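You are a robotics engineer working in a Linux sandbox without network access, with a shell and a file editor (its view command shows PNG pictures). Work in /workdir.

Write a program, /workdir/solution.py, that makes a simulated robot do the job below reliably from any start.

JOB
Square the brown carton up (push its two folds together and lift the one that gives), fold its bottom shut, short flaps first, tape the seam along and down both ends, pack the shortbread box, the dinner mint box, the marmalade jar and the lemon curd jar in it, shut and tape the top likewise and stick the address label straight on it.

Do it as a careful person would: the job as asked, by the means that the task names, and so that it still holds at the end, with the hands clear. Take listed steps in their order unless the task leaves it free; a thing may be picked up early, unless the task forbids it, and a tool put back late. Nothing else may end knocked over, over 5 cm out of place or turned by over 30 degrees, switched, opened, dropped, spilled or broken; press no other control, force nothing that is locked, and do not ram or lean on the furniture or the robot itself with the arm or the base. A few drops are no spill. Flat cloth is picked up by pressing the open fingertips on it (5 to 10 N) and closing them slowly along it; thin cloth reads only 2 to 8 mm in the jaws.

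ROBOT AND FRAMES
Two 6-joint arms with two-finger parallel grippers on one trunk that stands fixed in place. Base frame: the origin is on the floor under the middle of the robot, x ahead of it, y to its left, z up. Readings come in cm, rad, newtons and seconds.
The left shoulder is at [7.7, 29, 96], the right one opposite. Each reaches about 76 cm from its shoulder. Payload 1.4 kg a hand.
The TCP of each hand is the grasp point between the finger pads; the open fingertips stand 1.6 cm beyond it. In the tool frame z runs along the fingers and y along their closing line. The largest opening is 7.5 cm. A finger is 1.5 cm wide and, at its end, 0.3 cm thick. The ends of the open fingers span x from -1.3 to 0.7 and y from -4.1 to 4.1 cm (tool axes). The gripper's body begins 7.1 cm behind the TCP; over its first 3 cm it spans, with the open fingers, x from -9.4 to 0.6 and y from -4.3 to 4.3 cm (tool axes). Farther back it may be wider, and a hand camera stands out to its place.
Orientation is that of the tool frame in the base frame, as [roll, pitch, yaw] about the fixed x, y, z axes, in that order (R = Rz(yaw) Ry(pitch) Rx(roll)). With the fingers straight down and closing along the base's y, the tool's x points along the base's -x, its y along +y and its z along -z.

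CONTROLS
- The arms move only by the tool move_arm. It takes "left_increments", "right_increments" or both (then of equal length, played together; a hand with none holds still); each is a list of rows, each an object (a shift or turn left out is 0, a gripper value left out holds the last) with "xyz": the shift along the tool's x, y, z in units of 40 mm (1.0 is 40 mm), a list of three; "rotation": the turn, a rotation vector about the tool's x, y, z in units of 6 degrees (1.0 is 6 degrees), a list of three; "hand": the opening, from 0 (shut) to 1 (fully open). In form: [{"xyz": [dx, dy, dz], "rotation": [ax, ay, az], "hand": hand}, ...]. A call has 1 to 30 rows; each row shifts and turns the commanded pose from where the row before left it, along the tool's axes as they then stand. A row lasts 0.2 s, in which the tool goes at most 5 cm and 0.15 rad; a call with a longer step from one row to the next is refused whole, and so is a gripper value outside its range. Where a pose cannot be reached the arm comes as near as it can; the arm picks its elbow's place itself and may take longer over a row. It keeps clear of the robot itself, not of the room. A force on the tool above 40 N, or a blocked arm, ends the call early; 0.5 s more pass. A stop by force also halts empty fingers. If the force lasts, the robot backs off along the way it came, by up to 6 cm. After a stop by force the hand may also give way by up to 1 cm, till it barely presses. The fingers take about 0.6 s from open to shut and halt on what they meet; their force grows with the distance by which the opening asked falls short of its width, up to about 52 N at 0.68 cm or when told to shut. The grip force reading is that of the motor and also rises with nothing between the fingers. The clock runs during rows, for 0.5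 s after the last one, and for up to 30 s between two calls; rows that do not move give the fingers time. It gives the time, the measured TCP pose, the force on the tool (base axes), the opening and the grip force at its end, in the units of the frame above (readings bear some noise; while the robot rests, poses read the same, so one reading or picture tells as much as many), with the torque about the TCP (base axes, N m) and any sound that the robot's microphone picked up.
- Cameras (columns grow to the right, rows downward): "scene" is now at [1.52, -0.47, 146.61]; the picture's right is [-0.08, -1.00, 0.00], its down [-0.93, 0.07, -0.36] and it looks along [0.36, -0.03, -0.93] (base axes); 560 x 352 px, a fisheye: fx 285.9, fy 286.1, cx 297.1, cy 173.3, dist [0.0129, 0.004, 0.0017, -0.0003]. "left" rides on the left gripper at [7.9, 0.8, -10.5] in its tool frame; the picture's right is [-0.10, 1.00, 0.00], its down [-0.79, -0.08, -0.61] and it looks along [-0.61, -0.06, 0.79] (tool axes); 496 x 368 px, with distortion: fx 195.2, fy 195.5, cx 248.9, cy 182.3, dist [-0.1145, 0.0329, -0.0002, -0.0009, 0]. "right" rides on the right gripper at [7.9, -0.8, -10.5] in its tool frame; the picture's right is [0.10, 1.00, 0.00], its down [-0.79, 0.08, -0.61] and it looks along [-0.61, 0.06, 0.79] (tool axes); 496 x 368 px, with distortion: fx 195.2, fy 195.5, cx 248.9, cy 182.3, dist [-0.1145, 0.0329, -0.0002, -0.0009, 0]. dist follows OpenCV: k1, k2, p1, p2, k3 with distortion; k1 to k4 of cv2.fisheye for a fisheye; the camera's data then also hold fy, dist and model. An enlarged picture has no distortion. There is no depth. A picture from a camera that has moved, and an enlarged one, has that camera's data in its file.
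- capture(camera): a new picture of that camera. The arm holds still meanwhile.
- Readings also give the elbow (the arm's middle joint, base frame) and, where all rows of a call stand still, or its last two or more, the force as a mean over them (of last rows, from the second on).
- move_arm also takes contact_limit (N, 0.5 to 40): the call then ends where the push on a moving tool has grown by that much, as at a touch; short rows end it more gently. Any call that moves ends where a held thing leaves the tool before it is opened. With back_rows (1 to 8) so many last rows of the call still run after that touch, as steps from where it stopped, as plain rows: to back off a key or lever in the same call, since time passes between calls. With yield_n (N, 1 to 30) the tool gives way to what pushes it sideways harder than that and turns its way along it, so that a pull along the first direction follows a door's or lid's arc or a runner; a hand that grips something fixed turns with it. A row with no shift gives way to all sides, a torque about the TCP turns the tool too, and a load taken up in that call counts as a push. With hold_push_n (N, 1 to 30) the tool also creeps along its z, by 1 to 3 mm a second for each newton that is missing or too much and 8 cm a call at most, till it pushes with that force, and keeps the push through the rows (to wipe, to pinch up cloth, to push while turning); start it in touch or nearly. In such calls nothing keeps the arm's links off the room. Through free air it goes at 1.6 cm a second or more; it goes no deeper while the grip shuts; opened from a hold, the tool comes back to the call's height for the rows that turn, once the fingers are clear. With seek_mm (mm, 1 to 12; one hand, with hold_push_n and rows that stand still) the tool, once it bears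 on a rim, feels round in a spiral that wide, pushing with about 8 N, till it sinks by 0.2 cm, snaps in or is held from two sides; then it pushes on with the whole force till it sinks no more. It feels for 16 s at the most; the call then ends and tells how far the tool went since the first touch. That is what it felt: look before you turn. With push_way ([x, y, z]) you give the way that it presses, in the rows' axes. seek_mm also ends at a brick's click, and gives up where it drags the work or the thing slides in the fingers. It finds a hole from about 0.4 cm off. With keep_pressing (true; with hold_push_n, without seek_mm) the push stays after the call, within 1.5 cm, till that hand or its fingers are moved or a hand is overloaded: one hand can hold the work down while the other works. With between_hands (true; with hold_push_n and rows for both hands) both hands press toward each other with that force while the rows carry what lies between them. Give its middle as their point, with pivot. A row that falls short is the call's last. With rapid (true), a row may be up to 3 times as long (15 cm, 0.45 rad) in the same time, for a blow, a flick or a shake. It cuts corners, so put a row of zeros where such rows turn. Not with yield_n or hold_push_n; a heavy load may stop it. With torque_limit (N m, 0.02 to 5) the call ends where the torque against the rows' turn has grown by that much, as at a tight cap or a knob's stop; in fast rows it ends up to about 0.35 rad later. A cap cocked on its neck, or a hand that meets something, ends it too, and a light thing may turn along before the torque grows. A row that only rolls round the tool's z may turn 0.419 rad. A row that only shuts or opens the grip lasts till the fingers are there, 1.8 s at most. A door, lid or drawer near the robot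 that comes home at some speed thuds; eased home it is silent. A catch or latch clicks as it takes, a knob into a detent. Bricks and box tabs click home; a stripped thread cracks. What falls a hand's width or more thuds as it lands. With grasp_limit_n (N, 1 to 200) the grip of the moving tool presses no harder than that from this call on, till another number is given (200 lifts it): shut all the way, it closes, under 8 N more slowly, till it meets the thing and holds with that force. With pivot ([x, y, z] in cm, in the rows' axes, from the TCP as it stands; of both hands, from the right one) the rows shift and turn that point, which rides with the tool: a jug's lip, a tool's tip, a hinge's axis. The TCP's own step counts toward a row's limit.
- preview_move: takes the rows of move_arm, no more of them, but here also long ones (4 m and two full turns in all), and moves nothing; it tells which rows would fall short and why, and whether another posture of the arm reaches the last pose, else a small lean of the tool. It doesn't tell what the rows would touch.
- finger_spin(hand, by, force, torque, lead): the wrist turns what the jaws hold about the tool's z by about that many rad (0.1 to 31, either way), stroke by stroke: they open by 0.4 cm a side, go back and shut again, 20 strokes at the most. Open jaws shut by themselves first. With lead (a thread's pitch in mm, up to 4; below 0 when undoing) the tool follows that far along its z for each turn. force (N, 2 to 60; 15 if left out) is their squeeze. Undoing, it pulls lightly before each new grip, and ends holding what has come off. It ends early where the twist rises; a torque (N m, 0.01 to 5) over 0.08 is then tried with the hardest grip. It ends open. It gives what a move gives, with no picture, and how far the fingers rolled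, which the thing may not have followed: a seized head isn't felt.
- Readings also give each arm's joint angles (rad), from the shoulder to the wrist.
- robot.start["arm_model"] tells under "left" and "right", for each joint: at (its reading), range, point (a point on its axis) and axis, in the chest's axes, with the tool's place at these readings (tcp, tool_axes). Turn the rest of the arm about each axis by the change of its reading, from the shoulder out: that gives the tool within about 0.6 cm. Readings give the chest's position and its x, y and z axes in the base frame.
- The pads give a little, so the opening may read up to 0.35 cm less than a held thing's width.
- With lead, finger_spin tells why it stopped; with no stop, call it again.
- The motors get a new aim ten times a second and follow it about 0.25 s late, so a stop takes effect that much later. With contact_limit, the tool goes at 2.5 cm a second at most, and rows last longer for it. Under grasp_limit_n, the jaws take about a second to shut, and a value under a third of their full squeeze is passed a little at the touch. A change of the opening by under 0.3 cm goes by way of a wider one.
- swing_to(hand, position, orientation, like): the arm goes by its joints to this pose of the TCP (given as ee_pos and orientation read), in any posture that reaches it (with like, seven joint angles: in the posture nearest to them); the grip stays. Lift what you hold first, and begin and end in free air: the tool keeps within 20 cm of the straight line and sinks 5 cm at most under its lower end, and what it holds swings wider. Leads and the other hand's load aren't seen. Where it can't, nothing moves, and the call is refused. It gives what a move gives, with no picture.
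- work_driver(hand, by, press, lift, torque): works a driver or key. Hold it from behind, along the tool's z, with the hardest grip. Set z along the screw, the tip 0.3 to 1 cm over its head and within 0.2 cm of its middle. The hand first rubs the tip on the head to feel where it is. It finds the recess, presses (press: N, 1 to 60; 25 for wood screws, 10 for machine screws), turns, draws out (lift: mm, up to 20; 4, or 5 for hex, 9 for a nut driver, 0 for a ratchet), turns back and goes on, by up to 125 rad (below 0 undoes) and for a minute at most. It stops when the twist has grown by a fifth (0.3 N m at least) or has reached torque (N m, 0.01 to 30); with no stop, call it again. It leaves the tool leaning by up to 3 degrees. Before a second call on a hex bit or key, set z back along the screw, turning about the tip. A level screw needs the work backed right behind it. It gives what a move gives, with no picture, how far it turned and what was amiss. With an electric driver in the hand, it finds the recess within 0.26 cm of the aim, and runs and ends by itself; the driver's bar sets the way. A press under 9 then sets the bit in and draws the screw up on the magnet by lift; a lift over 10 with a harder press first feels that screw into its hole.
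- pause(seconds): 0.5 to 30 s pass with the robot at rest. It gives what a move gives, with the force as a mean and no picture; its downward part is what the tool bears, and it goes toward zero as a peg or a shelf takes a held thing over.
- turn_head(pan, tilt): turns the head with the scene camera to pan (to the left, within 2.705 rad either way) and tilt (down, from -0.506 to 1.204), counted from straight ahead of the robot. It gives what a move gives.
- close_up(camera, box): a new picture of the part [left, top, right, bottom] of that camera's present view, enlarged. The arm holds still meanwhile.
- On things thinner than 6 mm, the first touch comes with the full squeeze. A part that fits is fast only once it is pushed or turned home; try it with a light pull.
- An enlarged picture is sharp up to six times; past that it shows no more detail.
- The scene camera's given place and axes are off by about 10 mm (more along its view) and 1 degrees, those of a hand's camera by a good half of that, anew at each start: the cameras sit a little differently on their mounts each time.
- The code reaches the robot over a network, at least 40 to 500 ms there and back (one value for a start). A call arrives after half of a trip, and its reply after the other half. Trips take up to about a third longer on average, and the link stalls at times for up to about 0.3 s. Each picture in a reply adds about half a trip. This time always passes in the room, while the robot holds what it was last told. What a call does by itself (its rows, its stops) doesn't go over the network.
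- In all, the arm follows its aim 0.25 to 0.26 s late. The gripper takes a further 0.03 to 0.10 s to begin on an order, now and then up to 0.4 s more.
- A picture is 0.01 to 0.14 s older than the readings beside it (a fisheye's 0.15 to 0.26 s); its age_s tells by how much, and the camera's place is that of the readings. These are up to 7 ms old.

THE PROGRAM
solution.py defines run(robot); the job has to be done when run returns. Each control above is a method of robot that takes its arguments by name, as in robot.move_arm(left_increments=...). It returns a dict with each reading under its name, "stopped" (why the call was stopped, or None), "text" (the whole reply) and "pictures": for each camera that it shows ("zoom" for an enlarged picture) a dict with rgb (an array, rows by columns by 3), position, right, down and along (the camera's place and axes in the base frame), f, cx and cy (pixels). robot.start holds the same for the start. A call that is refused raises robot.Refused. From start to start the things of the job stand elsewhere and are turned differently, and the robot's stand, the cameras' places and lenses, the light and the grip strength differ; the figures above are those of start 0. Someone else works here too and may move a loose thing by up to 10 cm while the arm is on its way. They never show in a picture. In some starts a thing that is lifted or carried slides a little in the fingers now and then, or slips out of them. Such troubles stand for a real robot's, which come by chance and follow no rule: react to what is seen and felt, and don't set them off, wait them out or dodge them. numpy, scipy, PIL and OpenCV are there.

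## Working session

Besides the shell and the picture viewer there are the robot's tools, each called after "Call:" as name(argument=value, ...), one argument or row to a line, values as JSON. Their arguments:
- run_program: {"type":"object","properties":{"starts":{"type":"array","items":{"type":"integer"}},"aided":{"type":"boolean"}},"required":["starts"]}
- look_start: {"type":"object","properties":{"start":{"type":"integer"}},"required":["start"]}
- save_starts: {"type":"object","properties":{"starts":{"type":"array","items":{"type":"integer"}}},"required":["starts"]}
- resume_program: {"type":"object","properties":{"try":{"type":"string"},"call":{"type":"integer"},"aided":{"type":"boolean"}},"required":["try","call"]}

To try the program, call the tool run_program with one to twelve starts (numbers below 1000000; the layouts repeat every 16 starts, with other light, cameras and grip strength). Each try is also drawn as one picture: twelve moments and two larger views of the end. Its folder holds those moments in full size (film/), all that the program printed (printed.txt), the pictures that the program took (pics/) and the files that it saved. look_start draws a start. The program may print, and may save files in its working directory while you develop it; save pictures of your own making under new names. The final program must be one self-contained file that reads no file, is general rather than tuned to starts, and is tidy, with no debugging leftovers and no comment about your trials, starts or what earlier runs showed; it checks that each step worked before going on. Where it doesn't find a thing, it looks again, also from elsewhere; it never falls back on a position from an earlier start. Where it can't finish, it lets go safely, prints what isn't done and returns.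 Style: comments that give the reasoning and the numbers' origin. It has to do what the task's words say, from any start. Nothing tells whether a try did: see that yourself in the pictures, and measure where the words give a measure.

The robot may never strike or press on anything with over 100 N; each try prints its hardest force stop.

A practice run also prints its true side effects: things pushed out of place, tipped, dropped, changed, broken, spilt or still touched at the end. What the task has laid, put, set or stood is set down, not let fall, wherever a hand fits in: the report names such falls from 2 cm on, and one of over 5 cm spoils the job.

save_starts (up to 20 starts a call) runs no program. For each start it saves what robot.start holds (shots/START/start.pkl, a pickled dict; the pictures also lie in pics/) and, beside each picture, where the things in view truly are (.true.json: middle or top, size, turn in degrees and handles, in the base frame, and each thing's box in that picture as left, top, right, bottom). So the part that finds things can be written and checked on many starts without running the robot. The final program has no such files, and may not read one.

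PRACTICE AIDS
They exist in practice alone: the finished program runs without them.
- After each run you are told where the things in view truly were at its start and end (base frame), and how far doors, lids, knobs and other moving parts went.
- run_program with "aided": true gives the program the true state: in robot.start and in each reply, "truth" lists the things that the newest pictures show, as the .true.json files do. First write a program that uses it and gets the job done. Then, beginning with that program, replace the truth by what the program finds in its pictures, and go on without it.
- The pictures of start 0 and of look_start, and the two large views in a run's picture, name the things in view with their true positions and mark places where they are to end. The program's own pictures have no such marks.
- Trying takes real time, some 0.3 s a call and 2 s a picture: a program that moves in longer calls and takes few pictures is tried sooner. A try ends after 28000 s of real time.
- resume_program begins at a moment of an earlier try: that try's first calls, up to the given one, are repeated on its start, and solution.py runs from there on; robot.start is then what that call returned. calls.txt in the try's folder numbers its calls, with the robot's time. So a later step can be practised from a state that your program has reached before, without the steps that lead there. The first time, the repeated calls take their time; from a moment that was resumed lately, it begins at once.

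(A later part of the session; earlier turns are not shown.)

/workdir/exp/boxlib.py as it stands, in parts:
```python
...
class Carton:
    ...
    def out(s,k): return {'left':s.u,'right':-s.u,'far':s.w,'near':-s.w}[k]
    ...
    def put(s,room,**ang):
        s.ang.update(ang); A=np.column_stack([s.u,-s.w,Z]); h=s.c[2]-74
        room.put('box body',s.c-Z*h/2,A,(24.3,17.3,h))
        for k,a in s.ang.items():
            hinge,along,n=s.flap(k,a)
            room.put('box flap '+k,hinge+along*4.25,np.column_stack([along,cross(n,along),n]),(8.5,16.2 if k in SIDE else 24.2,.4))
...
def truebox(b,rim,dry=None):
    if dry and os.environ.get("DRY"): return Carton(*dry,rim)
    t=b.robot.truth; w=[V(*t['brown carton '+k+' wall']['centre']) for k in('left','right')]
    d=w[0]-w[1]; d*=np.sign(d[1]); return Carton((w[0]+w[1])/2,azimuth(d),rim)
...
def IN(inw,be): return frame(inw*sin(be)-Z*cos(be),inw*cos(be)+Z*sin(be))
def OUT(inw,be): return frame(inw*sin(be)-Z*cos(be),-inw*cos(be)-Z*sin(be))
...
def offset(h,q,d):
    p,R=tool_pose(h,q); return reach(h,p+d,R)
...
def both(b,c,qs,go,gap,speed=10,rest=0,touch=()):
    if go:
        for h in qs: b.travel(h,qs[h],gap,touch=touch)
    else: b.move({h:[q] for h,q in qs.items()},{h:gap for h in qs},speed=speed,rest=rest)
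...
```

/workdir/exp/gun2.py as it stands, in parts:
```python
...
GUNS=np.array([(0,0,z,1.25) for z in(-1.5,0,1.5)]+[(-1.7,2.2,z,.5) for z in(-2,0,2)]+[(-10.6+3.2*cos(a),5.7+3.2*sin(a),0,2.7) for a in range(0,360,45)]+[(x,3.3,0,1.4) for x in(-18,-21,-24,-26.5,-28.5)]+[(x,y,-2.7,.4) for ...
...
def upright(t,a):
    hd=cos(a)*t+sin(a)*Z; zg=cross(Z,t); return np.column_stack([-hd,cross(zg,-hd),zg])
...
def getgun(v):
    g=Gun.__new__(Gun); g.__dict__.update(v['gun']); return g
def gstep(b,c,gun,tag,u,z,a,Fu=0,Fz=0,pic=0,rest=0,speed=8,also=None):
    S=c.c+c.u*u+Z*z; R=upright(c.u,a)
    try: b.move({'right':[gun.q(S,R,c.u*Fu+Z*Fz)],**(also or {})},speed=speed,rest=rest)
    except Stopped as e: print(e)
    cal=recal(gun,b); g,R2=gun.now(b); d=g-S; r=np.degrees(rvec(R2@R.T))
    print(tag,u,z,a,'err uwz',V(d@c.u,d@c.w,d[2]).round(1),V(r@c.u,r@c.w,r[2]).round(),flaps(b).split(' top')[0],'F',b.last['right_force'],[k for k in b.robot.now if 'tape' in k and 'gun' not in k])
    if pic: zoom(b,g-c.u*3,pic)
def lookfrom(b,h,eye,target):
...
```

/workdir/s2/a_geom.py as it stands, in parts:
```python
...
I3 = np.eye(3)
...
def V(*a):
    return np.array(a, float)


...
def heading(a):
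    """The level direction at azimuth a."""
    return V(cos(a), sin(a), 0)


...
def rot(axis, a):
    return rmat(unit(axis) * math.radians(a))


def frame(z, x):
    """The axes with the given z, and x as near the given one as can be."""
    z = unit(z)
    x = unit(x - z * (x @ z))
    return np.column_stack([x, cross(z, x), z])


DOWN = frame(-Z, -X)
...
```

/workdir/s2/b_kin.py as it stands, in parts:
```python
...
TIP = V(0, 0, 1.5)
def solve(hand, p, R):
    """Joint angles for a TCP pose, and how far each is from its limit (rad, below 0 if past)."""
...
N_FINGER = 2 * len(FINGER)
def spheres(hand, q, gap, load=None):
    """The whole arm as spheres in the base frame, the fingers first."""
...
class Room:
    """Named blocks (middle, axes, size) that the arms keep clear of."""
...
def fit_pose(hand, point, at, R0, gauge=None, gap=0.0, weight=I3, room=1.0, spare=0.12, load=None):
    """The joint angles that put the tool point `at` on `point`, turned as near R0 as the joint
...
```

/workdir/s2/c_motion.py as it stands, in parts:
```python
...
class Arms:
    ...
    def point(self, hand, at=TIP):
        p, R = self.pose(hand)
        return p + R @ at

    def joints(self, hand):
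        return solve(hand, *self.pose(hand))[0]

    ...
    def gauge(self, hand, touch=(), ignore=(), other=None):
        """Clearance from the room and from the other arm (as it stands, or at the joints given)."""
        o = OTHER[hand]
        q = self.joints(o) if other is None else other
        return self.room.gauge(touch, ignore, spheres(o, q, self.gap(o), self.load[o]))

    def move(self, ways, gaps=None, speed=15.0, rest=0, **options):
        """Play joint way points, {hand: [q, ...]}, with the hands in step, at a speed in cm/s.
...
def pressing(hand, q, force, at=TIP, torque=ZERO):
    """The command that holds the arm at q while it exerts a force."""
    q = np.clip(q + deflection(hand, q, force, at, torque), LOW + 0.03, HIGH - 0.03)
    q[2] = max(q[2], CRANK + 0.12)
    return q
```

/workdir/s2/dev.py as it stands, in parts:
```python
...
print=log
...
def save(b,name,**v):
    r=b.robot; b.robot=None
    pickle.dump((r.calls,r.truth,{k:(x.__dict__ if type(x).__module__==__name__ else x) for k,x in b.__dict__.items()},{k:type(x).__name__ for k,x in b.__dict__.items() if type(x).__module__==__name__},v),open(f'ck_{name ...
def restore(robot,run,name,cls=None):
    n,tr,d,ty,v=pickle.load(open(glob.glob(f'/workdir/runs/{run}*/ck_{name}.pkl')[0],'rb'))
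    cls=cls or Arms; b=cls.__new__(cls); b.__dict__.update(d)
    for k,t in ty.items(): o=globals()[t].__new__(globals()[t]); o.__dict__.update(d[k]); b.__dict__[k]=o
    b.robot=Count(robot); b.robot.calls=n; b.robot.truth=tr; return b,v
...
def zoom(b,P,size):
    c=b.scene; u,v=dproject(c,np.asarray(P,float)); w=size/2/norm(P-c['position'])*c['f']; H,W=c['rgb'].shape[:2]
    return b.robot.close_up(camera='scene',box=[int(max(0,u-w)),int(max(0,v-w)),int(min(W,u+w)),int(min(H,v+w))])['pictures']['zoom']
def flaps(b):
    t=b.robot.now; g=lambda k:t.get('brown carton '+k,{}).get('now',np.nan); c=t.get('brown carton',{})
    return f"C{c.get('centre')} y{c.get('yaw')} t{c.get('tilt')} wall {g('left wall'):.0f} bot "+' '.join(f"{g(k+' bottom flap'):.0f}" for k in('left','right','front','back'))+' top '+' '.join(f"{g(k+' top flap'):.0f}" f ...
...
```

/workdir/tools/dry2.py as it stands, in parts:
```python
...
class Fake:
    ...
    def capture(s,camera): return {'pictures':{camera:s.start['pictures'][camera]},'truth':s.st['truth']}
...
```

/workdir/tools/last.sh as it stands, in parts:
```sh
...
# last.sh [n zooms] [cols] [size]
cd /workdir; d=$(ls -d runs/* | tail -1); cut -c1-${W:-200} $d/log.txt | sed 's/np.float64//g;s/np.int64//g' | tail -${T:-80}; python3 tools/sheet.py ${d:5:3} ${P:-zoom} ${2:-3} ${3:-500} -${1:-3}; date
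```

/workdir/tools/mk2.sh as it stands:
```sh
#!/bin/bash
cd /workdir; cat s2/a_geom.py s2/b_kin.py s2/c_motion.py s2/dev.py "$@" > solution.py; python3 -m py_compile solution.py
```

View /workdir/tmp/s.png

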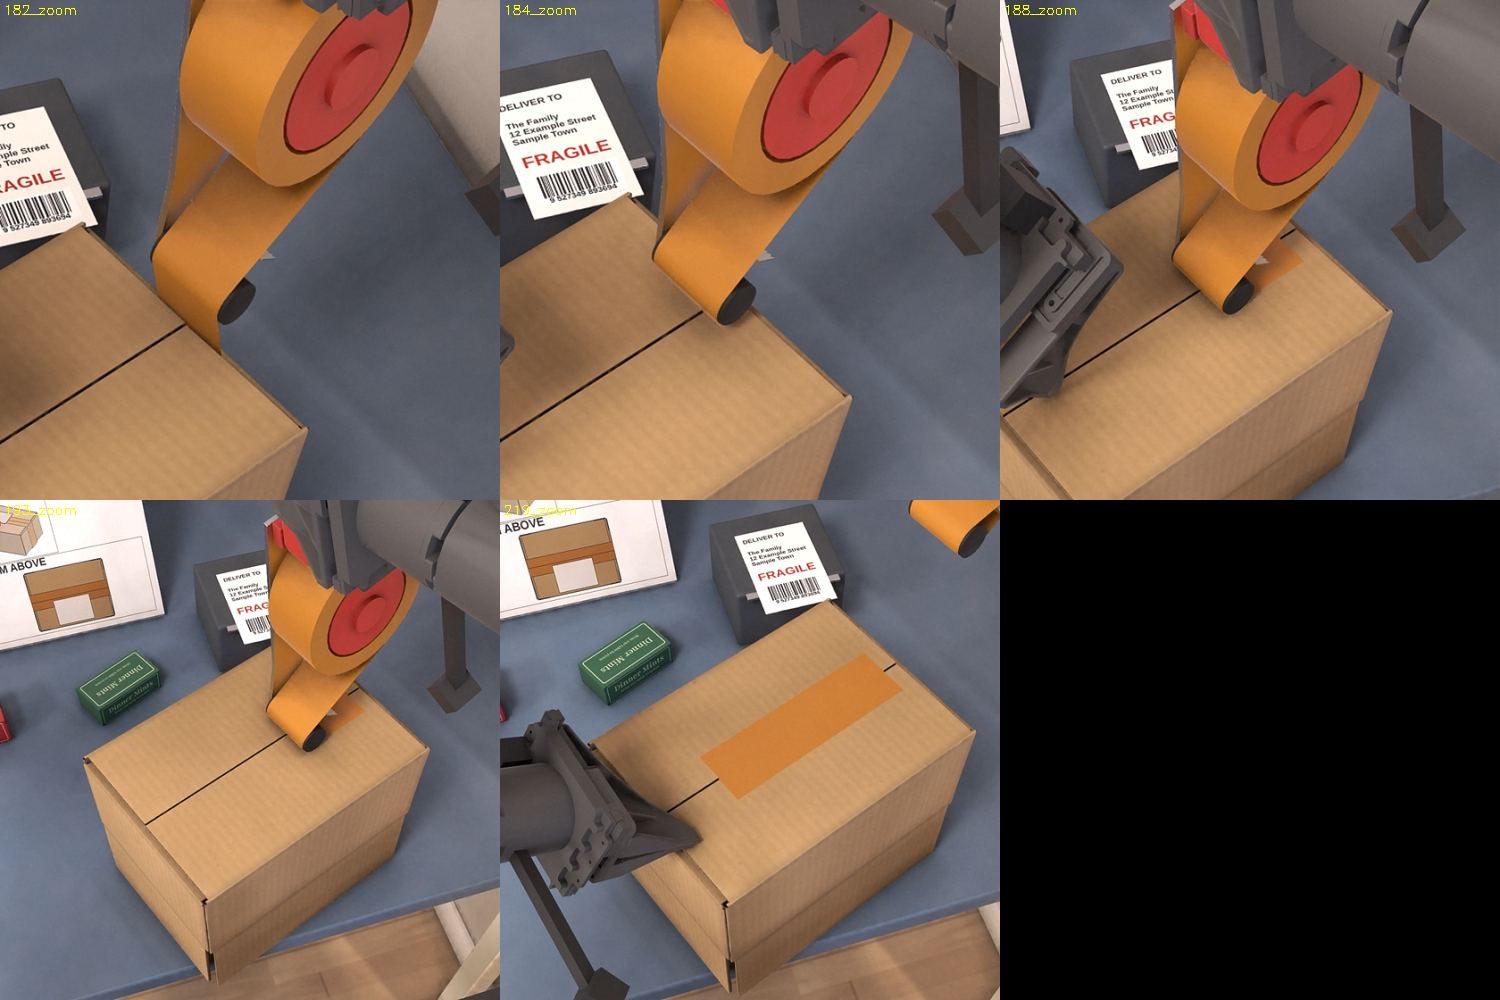

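View /workdir/tmp/s2.png

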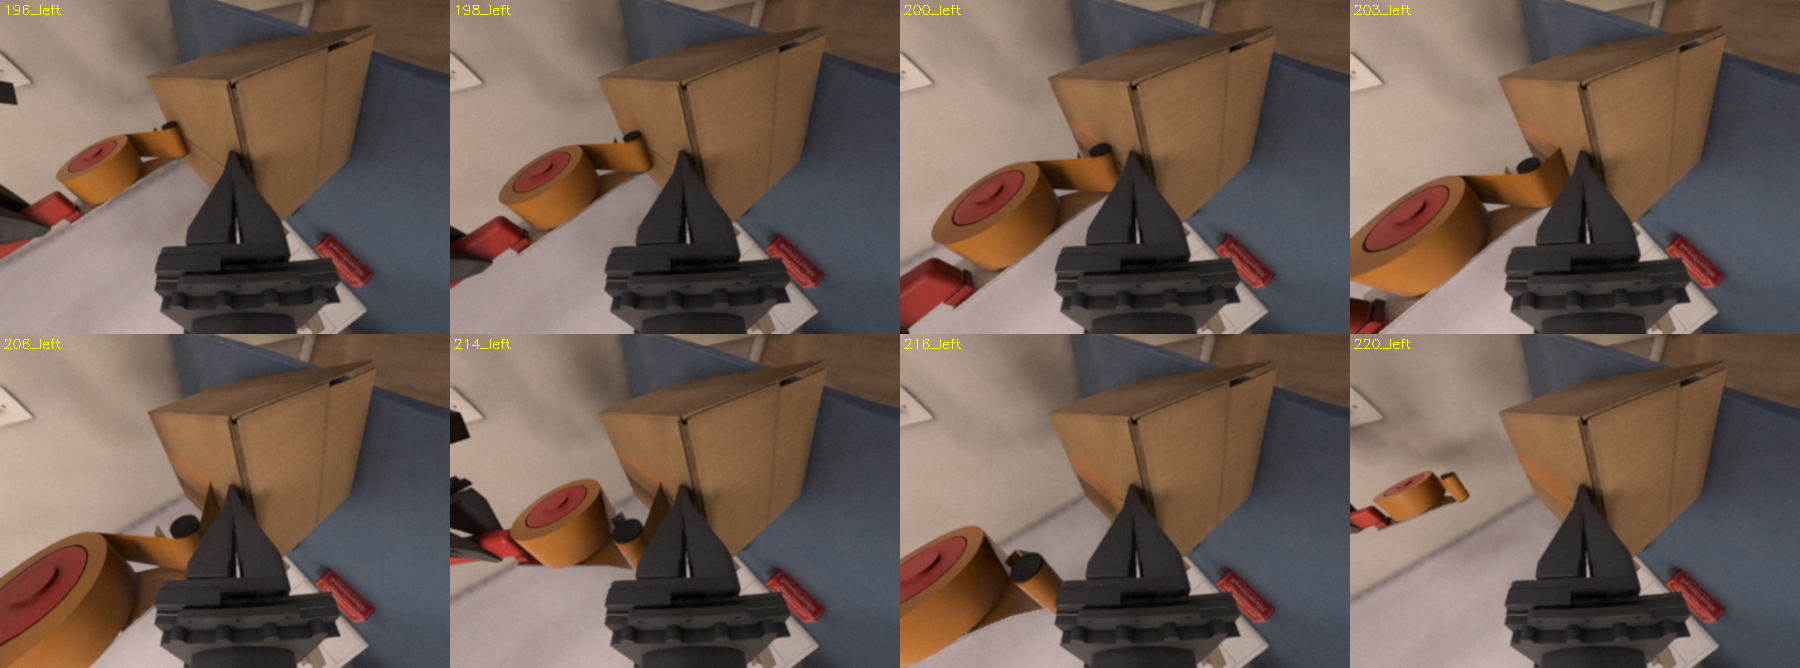

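```bash
cd /workdir && cat > tools/tape2.py <<'E'
import sys,os; os.chdir('/workdir/tmp')
for f in('s2/a_geom.py','s2/b_kin.py','s2/c_motion.py','exp/boxlib.py','exp/gun2.py'): exec(open('/workdir/'+f).read())
np.set_printoptions(precision=2,suppress=True,linewidth=200)
def grasp(kind,g,x=-21):
    R=rot(Y,g)@(rot(Z,180) if kind=='rev' else I3)@DOWN; p=V(x,3.3,-.5)
    return R.T@(-p),R.T
KEYS=[(-13.5,-5,110),(-13.5,0,105),(-11,1.7,80),(-4,1.7,80),(11,1.7,70),(13.5,0,52),(13.5,-5,52)]
def score(kind,g,psi,C,rim):
    o,M=grasp(kind,g); c=Carton(C,psi,rim); r=Room(); r.put('table',V(60,-8,69),I3,(60,100,10)); r.put('wall',V(50,-66,100),I3,(110,10,100)); ga=r.gauge(); out=[]
    for u,z,a in KEYS:
        R=upright(c.u,a)@M.T; q,sl=solve('right',c.c+c.u*u+Z*z-R@o,R); out.append(min(sl.min(),ga(spheres('right',q,2)).min()/10,.5))
    return min(out)
for kind in('nat','rev'):
  for psi in(110,120,135,150,165,180,195):
    res=[]
    for g in(-45,-30,-15,0,15,30,45):
      for x in(34,40,46,52):
        for y in(-24,-16,-8,0,8):
            res.append((round(min(score(kind,g,psi,(x,y),rim) for rim in(92.6,84)),2),g,x,y))
    res.sort(reverse=True); print(kind,psi,[tuple(map(float,r)) for r in res[:3]],'| g0',[tuple(map(float,r)) for r in res if abs(r[1])<=15 and r[2]<=46 and -17<r[3]<1][:2])
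E
time python3 tools/tape2.py; cat tools/lay.py | head -30; python3 tools/lay.py | cut -c1-220 | head -20
```

```text
nat 110 [(-0.67, -45.0, 34.0, -24.0), (-0.84, 15.0, 46.0, 8.0), (-0.85, 15.0, 34.0, 0.0)] | g0 [(-0.85, 15.0, 34.0, 0.0), (-0.87, 15.0, 40.0, 0.0)]
nat 120 [(-0.76, -30.0, 52.0, -24.0), (-0.8, -45.0, 34.0, -16.0), (-0.81, -45.0, 34.0, -24.0)] | g0 [(-0.91, 0.0, 46.0, 0.0), (-0.91, 0.0, 46.0, -8.0)]
nat 135 [(-0.58, -30.0, 46.0, -24.0), (-0.63, -15.0, 46.0, -24.0), (-0.65, -15.0, 40.0, -24.0)] | g0 [(-0.83, -15.0, 40.0, -16.0), (-0.85, -15.0, 34.0, -16.0)]
nat 150 [(-0.44, -15.0, 46.0, -24.0), (-0.48, -15.0, 40.0, -24.0), (-0.53, -30.0, 40.0, -24.0)] | g0 [(-0.57, -15.0, 46.0, -16.0), (-0.61, -15.0, 40.0, -16.0)]
nat 165 [(-0.28, -15.0, 40.0, -16.0), (-0.48, -15.0, 46.0, -8.0), (-0.54, -15.0, 40.0, -8.0)] | g0 [(-0.28, -15.0, 40.0, -16.0), (-0.48, -15.0, 46.0, -8.0)]
nat 180 [(-0.31, -15.0, 34.0, -8.0), (-0.53, -15.0, 34.0, 0.0), (-0.59, -15.0, 40.0, 0.0)] | g0 [(-0.31, -15.0, 34.0, -8.0), (-0.53, -15.0, 34.0, 0.0)]
nat 195 [(-0.91, 0.0, 40.0, 8.0), (-0.91, 0.0, 40.0, 0.0), (-0.91, 0.0, 34.0, 8.0)] | g0 [(-0.91, 0.0, 40.0, 0.0), (-0.91, 0.0, 34.0, 0.0)]
rev 110 [(0.5, 0.0, 52.0, -8.0), (0.5, 0.0, 52.0, -16.0), (0.5, -15.0, 52.0, -8.0)] | g0 [(0.5, -15.0, 46.0, -8.0), (0.5, -15.0, 46.0, -16.0)]
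rev 120 [(0.5, 0.0, 52.0, 0.0), (0.5, 0.0, 52.0, -8.0), (0.5, 0.0, 46.0, 0.0)] | g0 [(0.5, 0.0, 46.0, 0.0), (0.5, -15.0, 46.0, 0.0)]
rev 135 [(0.5, 0.0, 52.0, 8.0), (0.5, 0.0, 52.0, 0.0), (0.5, 0.0, 46.0, 8.0)] | g0 [(0.5, -15.0, 46.0, 0.0), (0.5, -15.0, 46.0, -8.0)]
rev 150 [(0.38, 0.0, 46.0, 8.0), (0.35, 0.0, 46.0, 0.0), (0.25, -15.0, 40.0, 8.0)] | g0 [(0.35, 0.0, 46.0, 0.0), (0.25, -15.0, 40.0, 0.0)]
rev 165 [(0.12, 0.0, 40.0, 8.0), (0.12, 0.0, 40.0, 0.0), (0.12, -15.0, 34.0, -8.0)] | g0 [(0.12, 0.0, 40.0, 0.0), (0.12, -15.0, 34.0, -8.0)]
rev 180 [(-0.01, 0.0, 34.0, 8.0), (-0.07, 0.0, 34.0, 0.0), (-0.14, 0.0, 40.0, -8.0)] | g0 [(-0.07, 0.0, 34.0, 0.0), (-0.14, 0.0, 40.0, -8.0)]
rev 195 [(-0.17, 0.0, 34.0, 0.0), (-0.55, 0.0, 34.0, 8.0), (-0.67, 15.0, 34.0, 8.0)] | g0 [(-0.17, 0.0, 34.0, 0.0), (-0.85, 0.0, 40.0, 0.0)]
import json,glob,numpy as np
def lay(n):
    T={}
    for f in sorted(glob.glob(f'/workdir/shots/{n}/pics/*.true.json')):
        for t in json.load(open(f))['things']: T.setdefault(t['name'],t)
    return T
if __name__=='__main__':
    import cv2
    ims=[]
    for n in range(16):
        T=lay(n); im=np.full((300,480,3),255,np.uint8); k=3.6
        P=lambda x,y:(int(200-y*k),int(310-(x-5)*k))
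        def rect(c,s,yaw,col):
            a=np.radians(yaw); u=np.array([np.cos(a),np.sin(a)]); v=np.array([-u[1],u[0]])
            cv2.polylines(im,[np.array([P(*(np.array(c[:2])+i*u*s[0]/2+j*v*s[1]/2)) for i,j in((1,1),(1,-1),(-1,-1),(-1,1))])],True,col,1)
        for x in range(20,90,10): cv2.line(im,P(x,60),P(x,-80),(235,235,235),1)
        for y in range(-70,60,10): cv2.line(im,P(0,y),P(90,y),(235,235,235) if y else (180,180,180),1)
        cv2.line(im,P(40,60),P(40,-80),(180,180,180),1)
        d=T.get('microwave timer dial',T.get('microwave power dial')); s=''
        if d: o=np.array(d['centre'][:2])-[58,46.6]; rect(o+[60,-8],(60,100),0,(200,100,0)); s+=f'room {o.round(0)} '
        w=T['brown carton inside']; yaw=w['yaw']+90; a=np.radians(yaw); ex=np.array([np.cos(a),np.sin(a)]); ey=np.array([-ex[1],ex[0]])
        c=np.array(w['top'][:2])+4.5*ex-8.5*ey; rect(c,(27,41),yaw,(0,80,150)); s+=f'flat {c.round(0)} {yaw:.0f} '
        for nm,col in(('shortbread box',(0,0,255)),('dinner mint box',(0,150,0)),('marmalade jar',(0,150,255)),('lemon curd jar',(0,200,200)),('red tape gun',(0,0,150)),('address label',(0,0,0))):
            if nm in T: t=T[nm]; rect(t['centre'],t['size'],t['yaw'],col)
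        for nm in('red tape gun','address label'):
            if nm in T: s+=f"{nm[-5:]} {T[nm]['centre'][:2]} {T[nm]['yaw']} "
        print(n,s,flush=True); cv2.putText(im,str(n),(5,20),0,.7,(0,0,0),2); ims.append(im)
    cv2.imwrite('/workdir/tmp/s.png',np.vstack([np.hstack(ims[i:i+4]) for i in range(0,16,4)]))
0 room [0. 0.] flat [48. -8.] 0 e gun [51.4, -41.6] 10.0 label [68.5, -23.5] -90.0 
1 room [-15.   0.] flat [ 31. -11.] 11 label [52.8, -22.5] -97.0 
2 room [-10. -10.] flat [ 33. -19.] -5 label [59.4, -34.4] -74.0 
3 room [-5. -5.] flat [ 42. -16.] -8 label [67.1, -29.1] -84.0 
4 room [-15.  -5.] flat [ 30. -13.] 1 label [58.9, -28.2] -85.0 
5 room [-10. -15.] flat [ 38. -21.] -18 e gun [44.4, -57.5] -8.0 label [58.1, -38.3] -103.0 
6 room [-5.  0.] flat [42. -8.] 0 label [63.5, -23.5] -90.0 
7 room [-10. -10.] flat [ 39. -18.] -16 label [61.4, -34.0] -65.0 
8 room [-10. -10.] flat [ 34. -23.] -8 label [56.0, -30.7] -93.0 
9 room [0. 0.] flat [ 49. -11.] 10 label [73.9, -23.4] -104.0 
10 room [ -5. -10.] flat [ 41. -21.] -8 label [64.0, -31.9] -90.0 
11 room [-10. -10.] flat [ 33. -18.] -4 label [61.2, -34.6] -88.0 
12 room [  0. -15.] flat [ 46. -27.] -19 label [67.6, -37.8] -102.0 
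13 room [-5. -5.] flat [ 42. -14.] 0 label [63.5, -28.5] -90.0 
14 room [  0. -10.] flat [ 42. -11.] 1 label [68.1, -33.0] -80.0 
15 room [-10. -10.] flat [ 42. -21.] -8 label [64.2, -31.6] -92.0 
real	0m9.364s
user	0m8.817s
sys	0m0.165s
```

View /workdir/tmp/s.png

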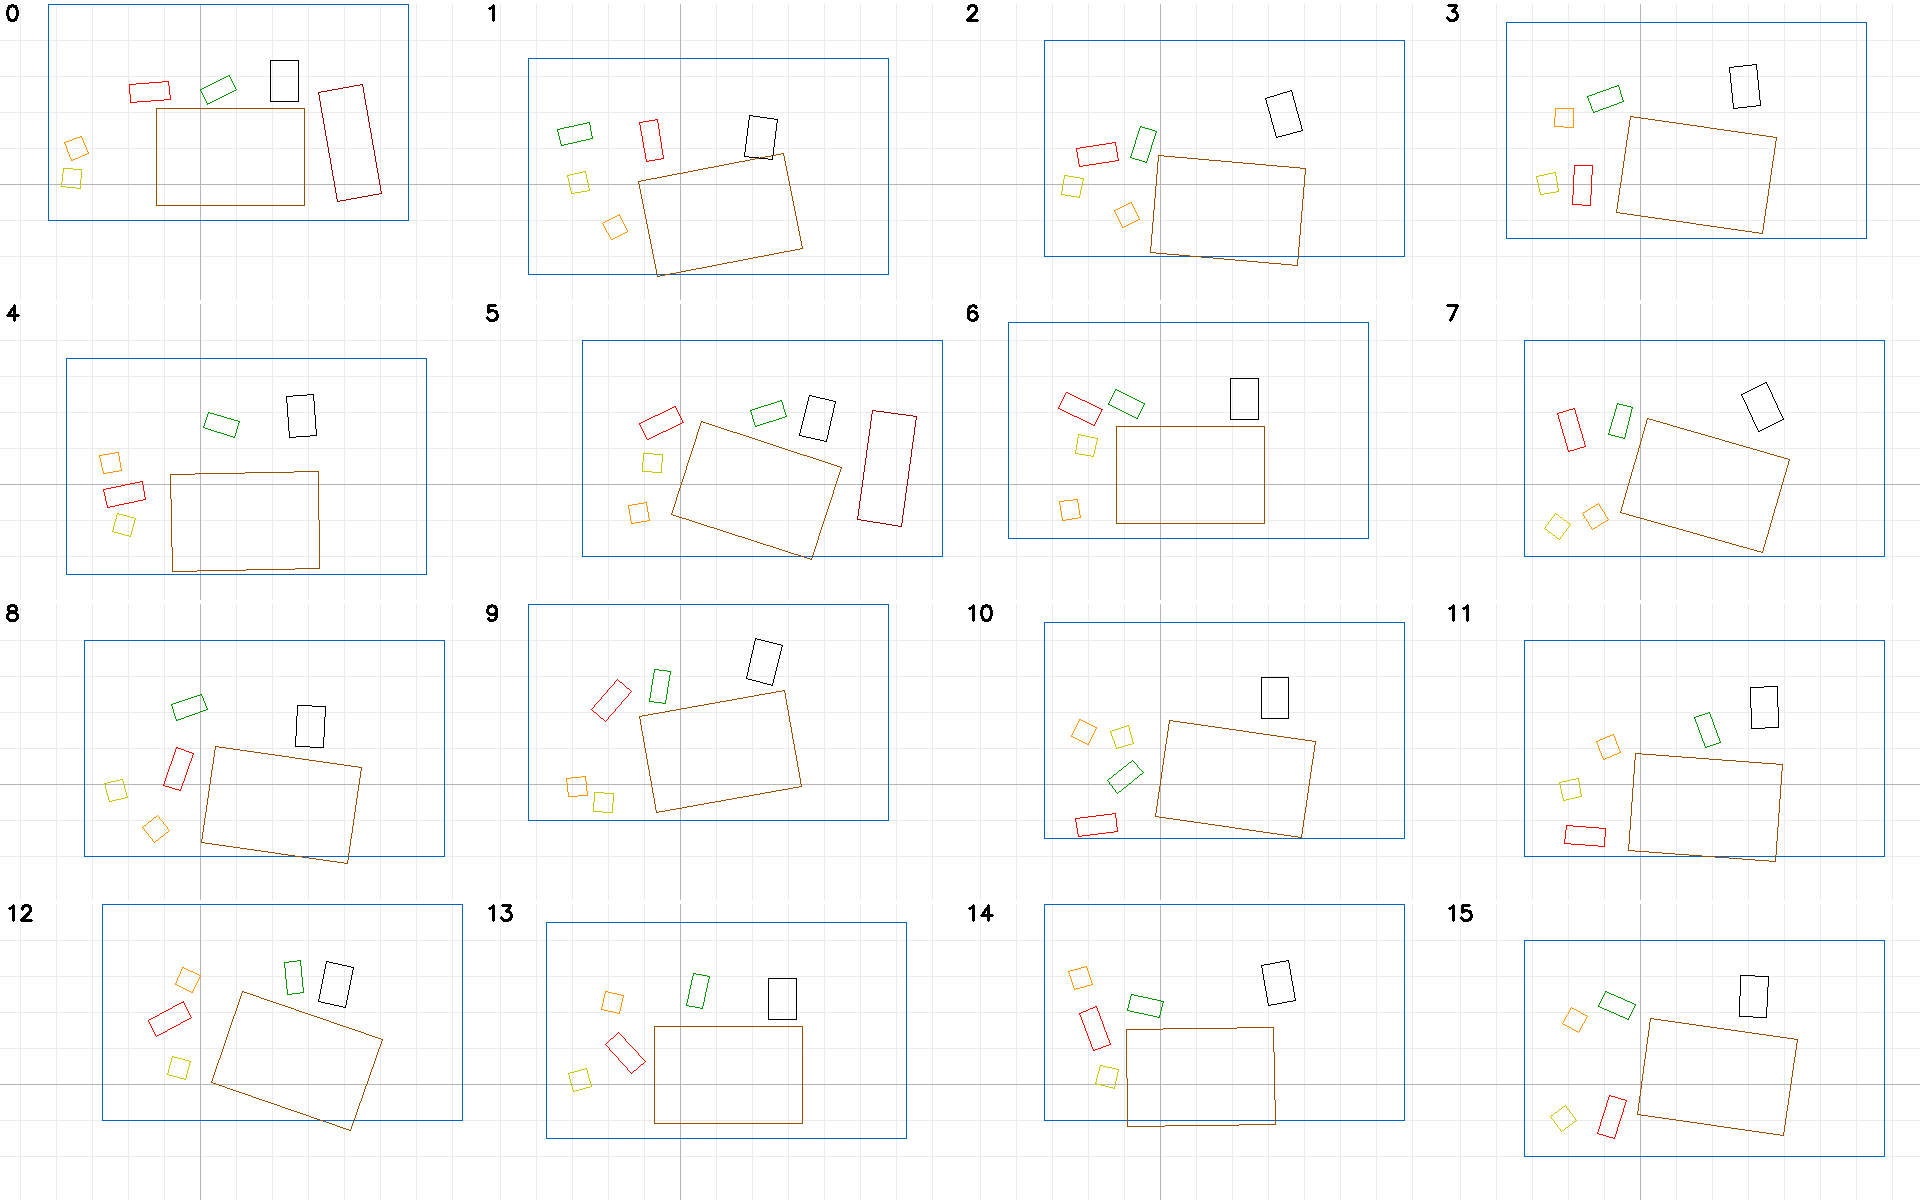

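```bash
cd /workdir && cat > tools/tape3.py <<'E'
exec(open('/workdir/tools/tape2.py').read().split('for kind in')[0])
def hold(psi,C,rim,g):
    o,M=grasp('rev',g); c=Carton(C,psi,rim); r=Room(); r.put('table',V(60,-8,69),I3,(60,100,10)); c.put(r,left=90,right=90,far=90,near=90)
    load=np.c_[o+GUNS[:,:3]@M.T,GUNS[:,3]]; S=[]
    for u,z,a in [(2,1.7,78),(7,1.7,75)]+KEYS[4:]:
        R=upright(c.u,a)@M.T; q,sl=solve('right',c.c+c.u*u+Z*z-R@o,R); S.append(spheres('right',q,2,load))
    ga=r.gauge(touch=['box'],others=np.vstack(S)); best=[]
    for du,dw in((9,7),(4,7),(-2,7),(-8,7),(0,-7),(8,-7)):
      bb=(-9,)
      for az in range(-140,41,15):
        for be in(10,25,40,55,70):
          for K in(IN,OUT):
            R=K(heading(az),be); q,sl=solve('left',c.c+c.u*du+c.w*dw+Z*.7-R@TIP,R)
            if sl.min()<.1: continue
            s=spheres('left',q,0); d=ga(s); bb=max(bb,(round(float(min(d[N_FINGER:].min(),sl.min()*20)),1),az,be,K.__name__))
      best.append(bb)
    return best
for C in((35,-10),(38,-16),(43,-10)):
  for psi in(110,120,130,140):
    print(C,psi,[round(score('rev',g,psi,C,rim),2) for g in(-30,-15,0) for rim in(92.6,84)],hold(psi,C,92.6,-15))
E
time python3 tools/tape3.py | sed 's/np.float64//g'
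```

```text
(35, -10) 110 [(-0.08), (0.4), (0.34), (0.25), (0.43), (0.05)] [(1.4, -110, 70, 'IN'), (-0.3, -110, 70, 'IN'), (-2.3, -110, 70, 'IN'), (-3.1, -110, 55, 'IN'), (-2.0, 10, 70, 'IN'), (-3.0, -35, 70, 'OUT')]
(35, -10) 120 [(0.44), (0.44), (0.42), (0.25), (0.44), (-0.01)] [(5.0, -110, 70, 'IN'), (3.2, -110, 70, 'IN'), (2.1, -110, 70, 'IN'), (1.8, -110, 55, 'IN'), (-3.2, -125, 55, 'IN'), (-2.9, -50, 70, 'OUT')]
(35, -10) 130 [(0.29), (0.29), (0.23), (0.23), (0.26), (-0.01)] [(6.4, -110, 55, 'IN'), (5.0, -110, 55, 'IN'), (5.0, -110, 55, 'IN'), (4.9, -110, 70, 'OUT'), (-2.9, -125, 40, 'IN'), (-2.7, -140, 40, 'IN')]
(35, -10) 140 [(0.04), (0.04), (0.04), (0.04), (0.32), (-0.01)] [(6.6, -110, 55, 'IN'), (6.1, -110, 55, 'IN'), (6.1, -110, 55, 'IN'), (5.8, -110, 70, 'OUT'), (-2.2, -125, 40, 'IN'), (-2.5, -125, 40, 'IN')]
(38, -16) 110 [(0.44), (0.44), (0.43), (0.31), 0.5, (0.3)] [(3.8, -110, 70, 'IN'), (2.0, -110, 70, 'IN'), (0.7, -110, 55, 'IN'), (-3.6, -95, 70, 'OUT'), (-4.3, -110, 40, 'OUT'), (-1.8, 10, 70, 'IN')]
(38, -16) 120 [(0.5), (0.5), 0.5, (0.25), 0.5, (0.11)] [(6.1, -110, 55, 'IN'), (4.0, -110, 70, 'OUT'), (2.8, -110, 55, 'IN'), (0.8, -95, 70, 'OUT'), (-2.8, -125, 55, 'IN'), (-2.2, 10, 70, 'IN')]
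(38, -16) 130 [(0.37), 0.5, (0.42), (0.25), (0.42), (0.02)] [(6.2, -110, 55, 'IN'), (4.9, -110, 70, 'OUT'), (4.9, -110, 70, 'OUT'), (3.5, -95, 70, 'OUT'), (-3.1, -125, 70, 'OUT'), (-1.4, 10, 70, 'IN')]
(38, -16) 140 [(-0.11), (0.36), (0.34), (0.25), (0.32), (-0.01)] [(6.4, -110, 70, 'OUT'), (5.8, -110, 70, 'OUT'), (5.8, -110, 70, 'OUT'), (4.4, -95, 70, 'OUT'), (-3.3, -125, 70, 'OUT'), (-2.5, -125, 40, 'IN')]
(43, -10) 110 [(0.01), (0.48), (0.5), (0.5), 0.5, (0.4)] [(1.8, -110, 70, 'IN'), (1.1, -110, 70, 'IN'), (-4.2, -95, 70, 'OUT'), (-4.0, -80, 55, 'OUT'), (-1.3, 10, 70, 'IN'), (-1.4, 10, 70, 'IN')]
(43, -10) 120 [0.5, 0.5, 0.5, (0.47), 0.5, (0.43)] [(4.3, -110, 70, 'IN'), (3.2, -110, 70, 'IN'), (-1.7, -95, 70, 'OUT'), (-2.3, -95, 70, 'OUT'), (-3.7, 10, 70, 'IN'), (-2.9, -50, 70, 'OUT')]
(43, -10) 130 [(0.19), 0.5, 0.5, (0.36), 0.5, (0.35)] [(6.4, -110, 55, 'IN'), (5.0, -110, 55, 'IN'), (3.3, -95, 70, 'OUT'), (2.3, -95, 70, 'OUT'), (-3.1, -125, 70, 'OUT'), (-2.9, -125, 55, 'IN')]
(43, -10) 140 [(-0.32), (0.28), (0.46), (0.31), (0.48), (0.3)] [(6.6, -110, 55, 'IN'), (6.1, -110, 55, 'IN'), (4.4, -95, 70, 'OUT'), (4.4, -95, 70, 'OUT'), (-3.5, -110, 70, 'OUT'), (-2.5, -125, 40, 'IN')]
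real	0m8.766s
user	0m7.023s
sys	0m1.786s
```

```bash
cd /workdir && cat > exp/e34.py <<'E'
def side(b,c,z,F=0,go=False):
    h='left'; R=IN(heading(-110),60); p=c.c+c.u*8+c.w*6.5+Z*(z+.7)
    q,sh=fit_pose(h,p,TIP,R)
    both(b,c,{h:pressing(h,q,-F*Z)},go,0); print('side',z,F,round(sh,2),flaps(b),b.point(h)-p)
def run(robot):
    b,v=restore(robot,'033','hold'); gun=getgun(v); c=truebox(b,92.6,((40.15,-13.85),111))
    if os.environ.get('DRY'):
        gun.M=frame(V(.11,-.01,-.99),V(.99,.08,.11)); gun.o=V(20.06,4.85,1.5)
    st=lambda *a,**k: gstep(b,c,gun,*a,**k)
    st('go',-17,0,110); st('go',-16,-5,110); st('go',-15,-5,110); st('touch',-13.6,-5,110,2); st('press',-13.6,-5,110,5.5)
    st('up',-13.6,-3,108,5.5,1); st('up',-13.6,-1,103,5.5,1); st('free',-13.8,-.8,103,0,0); st('edge',-13.6,1.8,90); st('edge',-11.3,2.1,78); st('top',-11.2,1.5,78,0,-2);st('top',-11,1.5,78,.5,-6,pic=24)
    st('top',-8,1.5,78,1,-8); st('top',-3,1.5,80,1,-8,pic=30)
    save(b,'half',c=c.__dict__,gun=gun.__dict__)
    c.put(b.room,left=90,right=90,far=90,near=90)
    b.move({'left':[offset('left',b.joints('left'),Z*4)]}); side(b,c,3,go=True); side(b,c,0,4); side(b,c,0,15)
    st('top',3,1.5,78,1,-8); st('top',8,1.5,72,1,-7);  st('top',11,1.5,68,0,-6)
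    save(b,'far',c=c.__dict__,gun=gun.__dict__)
    st('free',11,1.8,68); st('edge',13.6,1.8,58); st('edge',13.9,-.8,50); st('wall',13.6,-.9,50,-2); st('wall',13.6,-1,50,-5.5); b.robot.capture(camera='left')
    st('down',13.6,-3,50,-5.5,-1); st('down',13.6,-5,50,-5.5,-1)
    save(b,'low',c=c.__dict__,gun=gun.__dict__)
    for a in range(56,85,6):
        st('tilt',13.6,-5,a,-5)
        if 'snap' in str(b.last.get('heard')): break
    st('free',15,-5,70); st('away',17,-3,70); st('away',17,6,85); st('away',-20,8,100)
    b.move({'left':[offset('left',b.joints('left'),Z*6)]})
    lookfrom(b,'left',c.c+c.u*32-c.w*0+Z*10,c.c+c.u*12); zoom(b,c.c,36)
E
tools/mk2.sh exp/boxlib.py exp/gun2.py exp/e34.py; python3 tools/dry2.py 0 | tail -5; grep -E "look|lean|side" tmp/log.txt | cut -c1-150
```

```text
dry ok 71 s 41 calls
side 3 0 0.0 C[32.0, -16.9, 87.6] y-69.0 t90 wall 90 bot 99 98 91 91 top 0 nan nan 3 [ 1.72 -1.89 10.54]
side 0 4 0.0 C[32.0, -16.9, 87.6] y-69.0 t90 wall 90 bot 99 98 91 91 top 0 nan nan 3 [ 2.7  -2.81  8.08]
side 0 15 0.0 C[32.0, -16.9, 87.6] y-69.0 t90 wall 90 bot 99 98 91 91 top 0 nan nan 3 [ 3.23 -2.52  0.9 ]
look 0.26547368005954963
```

Call:
resume_program(
  try="033_start0",
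  call=133,
  aided=true,
)

```text
start 0: the program ran to its end; ended at 262 s after 45 calls; force stops 0; side effects: gift tape gun is still touched; picture: runs/038_start0/film.png
truly, at the start (base frame, cm): shortbread box middle [65.5, 14.0, 75.8], turned 95.0 degrees; brown carton inside top [43.0, 0.0, 82.8], turned -90.0 degrees; dinner mint box middle [66.2, -5.2, 75.5], turned 116.0 degrees; marmalade jar middle [49.9, 34.3, 77.0], turned 111.0 degrees; lemon curd jar middle [41.6, 35.6, 77.0], turned -94.0 degrees; address label middle [68.5, -23.5, 81.5], turned -90.0 degrees; brown carton left bottom flap middle [38.5, 3.5, 74.9], turned to 0.0 degrees (shut 90.0, open 0.0); brown carton front bottom flap middle [38.1, 0.0, 74.2], turned to 0.0 degrees (shut 90.0, open 0.0); brown carton left wall middle [47.5, 3.5, 74.9], turned to 2.0 degrees (shut 90.0, open 0.0); red tape gun middle [51.4, -41.6, 76.9], turned 10.0 degrees; brown carton right bottom flap middle [38.5, -20.5, 74.5], turned to -0.0 degrees (shut 90.0, open 0.0); brown carton left top flap middle [56.5, 3.5, 74.9], turned to 0.0 degrees (shut 90.0, open 0.0); brown carton back bottom flap middle [38.1, -17.0, 75.2], turned to 0.0 degrees (shut 90.0, open 0.0); brown carton back wall middle [47.5, -17.0, 75.2], turned to 178.0 degrees (shut 90.0, open 0.0); microwave timer dial middle [58.0, 46.6, 100.7], turned to 0.0 degrees (shut 0.0, open 300.0); microwave power dial middle [58.0, 46.6, 110.4], turned to 180.0 degrees (shut 0.0, open 180.0)
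truly, at the end (base frame, cm): brown carton middle [32.0, -17.0, 87.6], turned -68.0 degrees; shortbread box middle [65.5, 14.0, 75.8], turned 95.0 degrees; brown carton inside top [40.1, -13.8, 92.1], turned -68.0 degrees; dinner mint box middle [66.2, -5.2, 75.5], turned 116.0 degrees; marmalade jar middle [49.9, 34.3, 77.0], turned 111.0 degrees; lemon curd jar middle [41.6, 35.6, 77.0], turned -94.0 degrees; address label middle [68.5, -23.5, 81.5], turned -90.0 degrees; red tape gun middle [51.1, -38.6, 115.7], turned 105.0 degrees; brown carton left wall middle [35.6, -2.5, 87.6], turned to 89.7 degrees (shut 90.0, open 0.0); brown carton left bottom flap middle [37.2, -6.5, 92.0], turned to 93.7 degrees (shut 90.0, open 0.0); brown carton left top flap middle [35.6, -2.5, 78.7], turned to 0.0 degrees (shut 90.0, open 0.0); brown carton back bottom flap middle [44.2, -12.2, 92.7], turned to 90.4 degrees (shut 90.0, open 0.0); brown carton front bottom flap middle [36.1, -15.4, 92.7], turned to 90.5 degrees (shut 90.0, open 0.0); brown carton back wall middle [48.2, -10.6, 87.6], turned to 90.3 degrees (shut 90.0, open 0.0); brown carton back top flap middle [48.1, -10.6, 78.3], turned to 1.6 degrees (shut 90.0, open 0.0); brown carton front top flap middle [32.0, -17.0, 78.3], turned to -0.7 degrees (shut 90.0, open 0.0)
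truly, parts that move: brown carton left bottom flap turns from 90 (shut) to 0 (open) degrees: 0 at the start, 0 to 98.9 on the way, 93.7 at the end; brown carton front bottom flap turns from 90 (shut) to 0 (open) degrees: 0 at the start, 0 to 90.7 on the way, 90.5 at the end; brown carton left wall turns from 90 (shut) to 0 (open) degrees: 2 at the start, 2 to 89.7 on the way, 89.7 at the end; brown carton right bottom flap turns from 90 (shut) to 0 (open) degrees: -0 at the start, -0 to 97.7 on the way, 93 at the end; brown carton left top flap turns from 90 (shut) to 0 (open) degrees: 0 at the start, 0 to 0 on the way, 0 at the end; brown carton back bottom flap turns from 90 (shut) to 0 (open) degrees: 0 at the start, 0 to 90.7 on the way, 90.4 at the end; brown carton back wall turns from 90 (shut) to 0 (open) degrees: 178 at the start, 90.3 to 178 on the way, 90.3 at the end; microwave timer dial turns from 0 (shut) to 300 (open) degrees: 0 at the start, 0 to 0 on the way, 0 at the end
```

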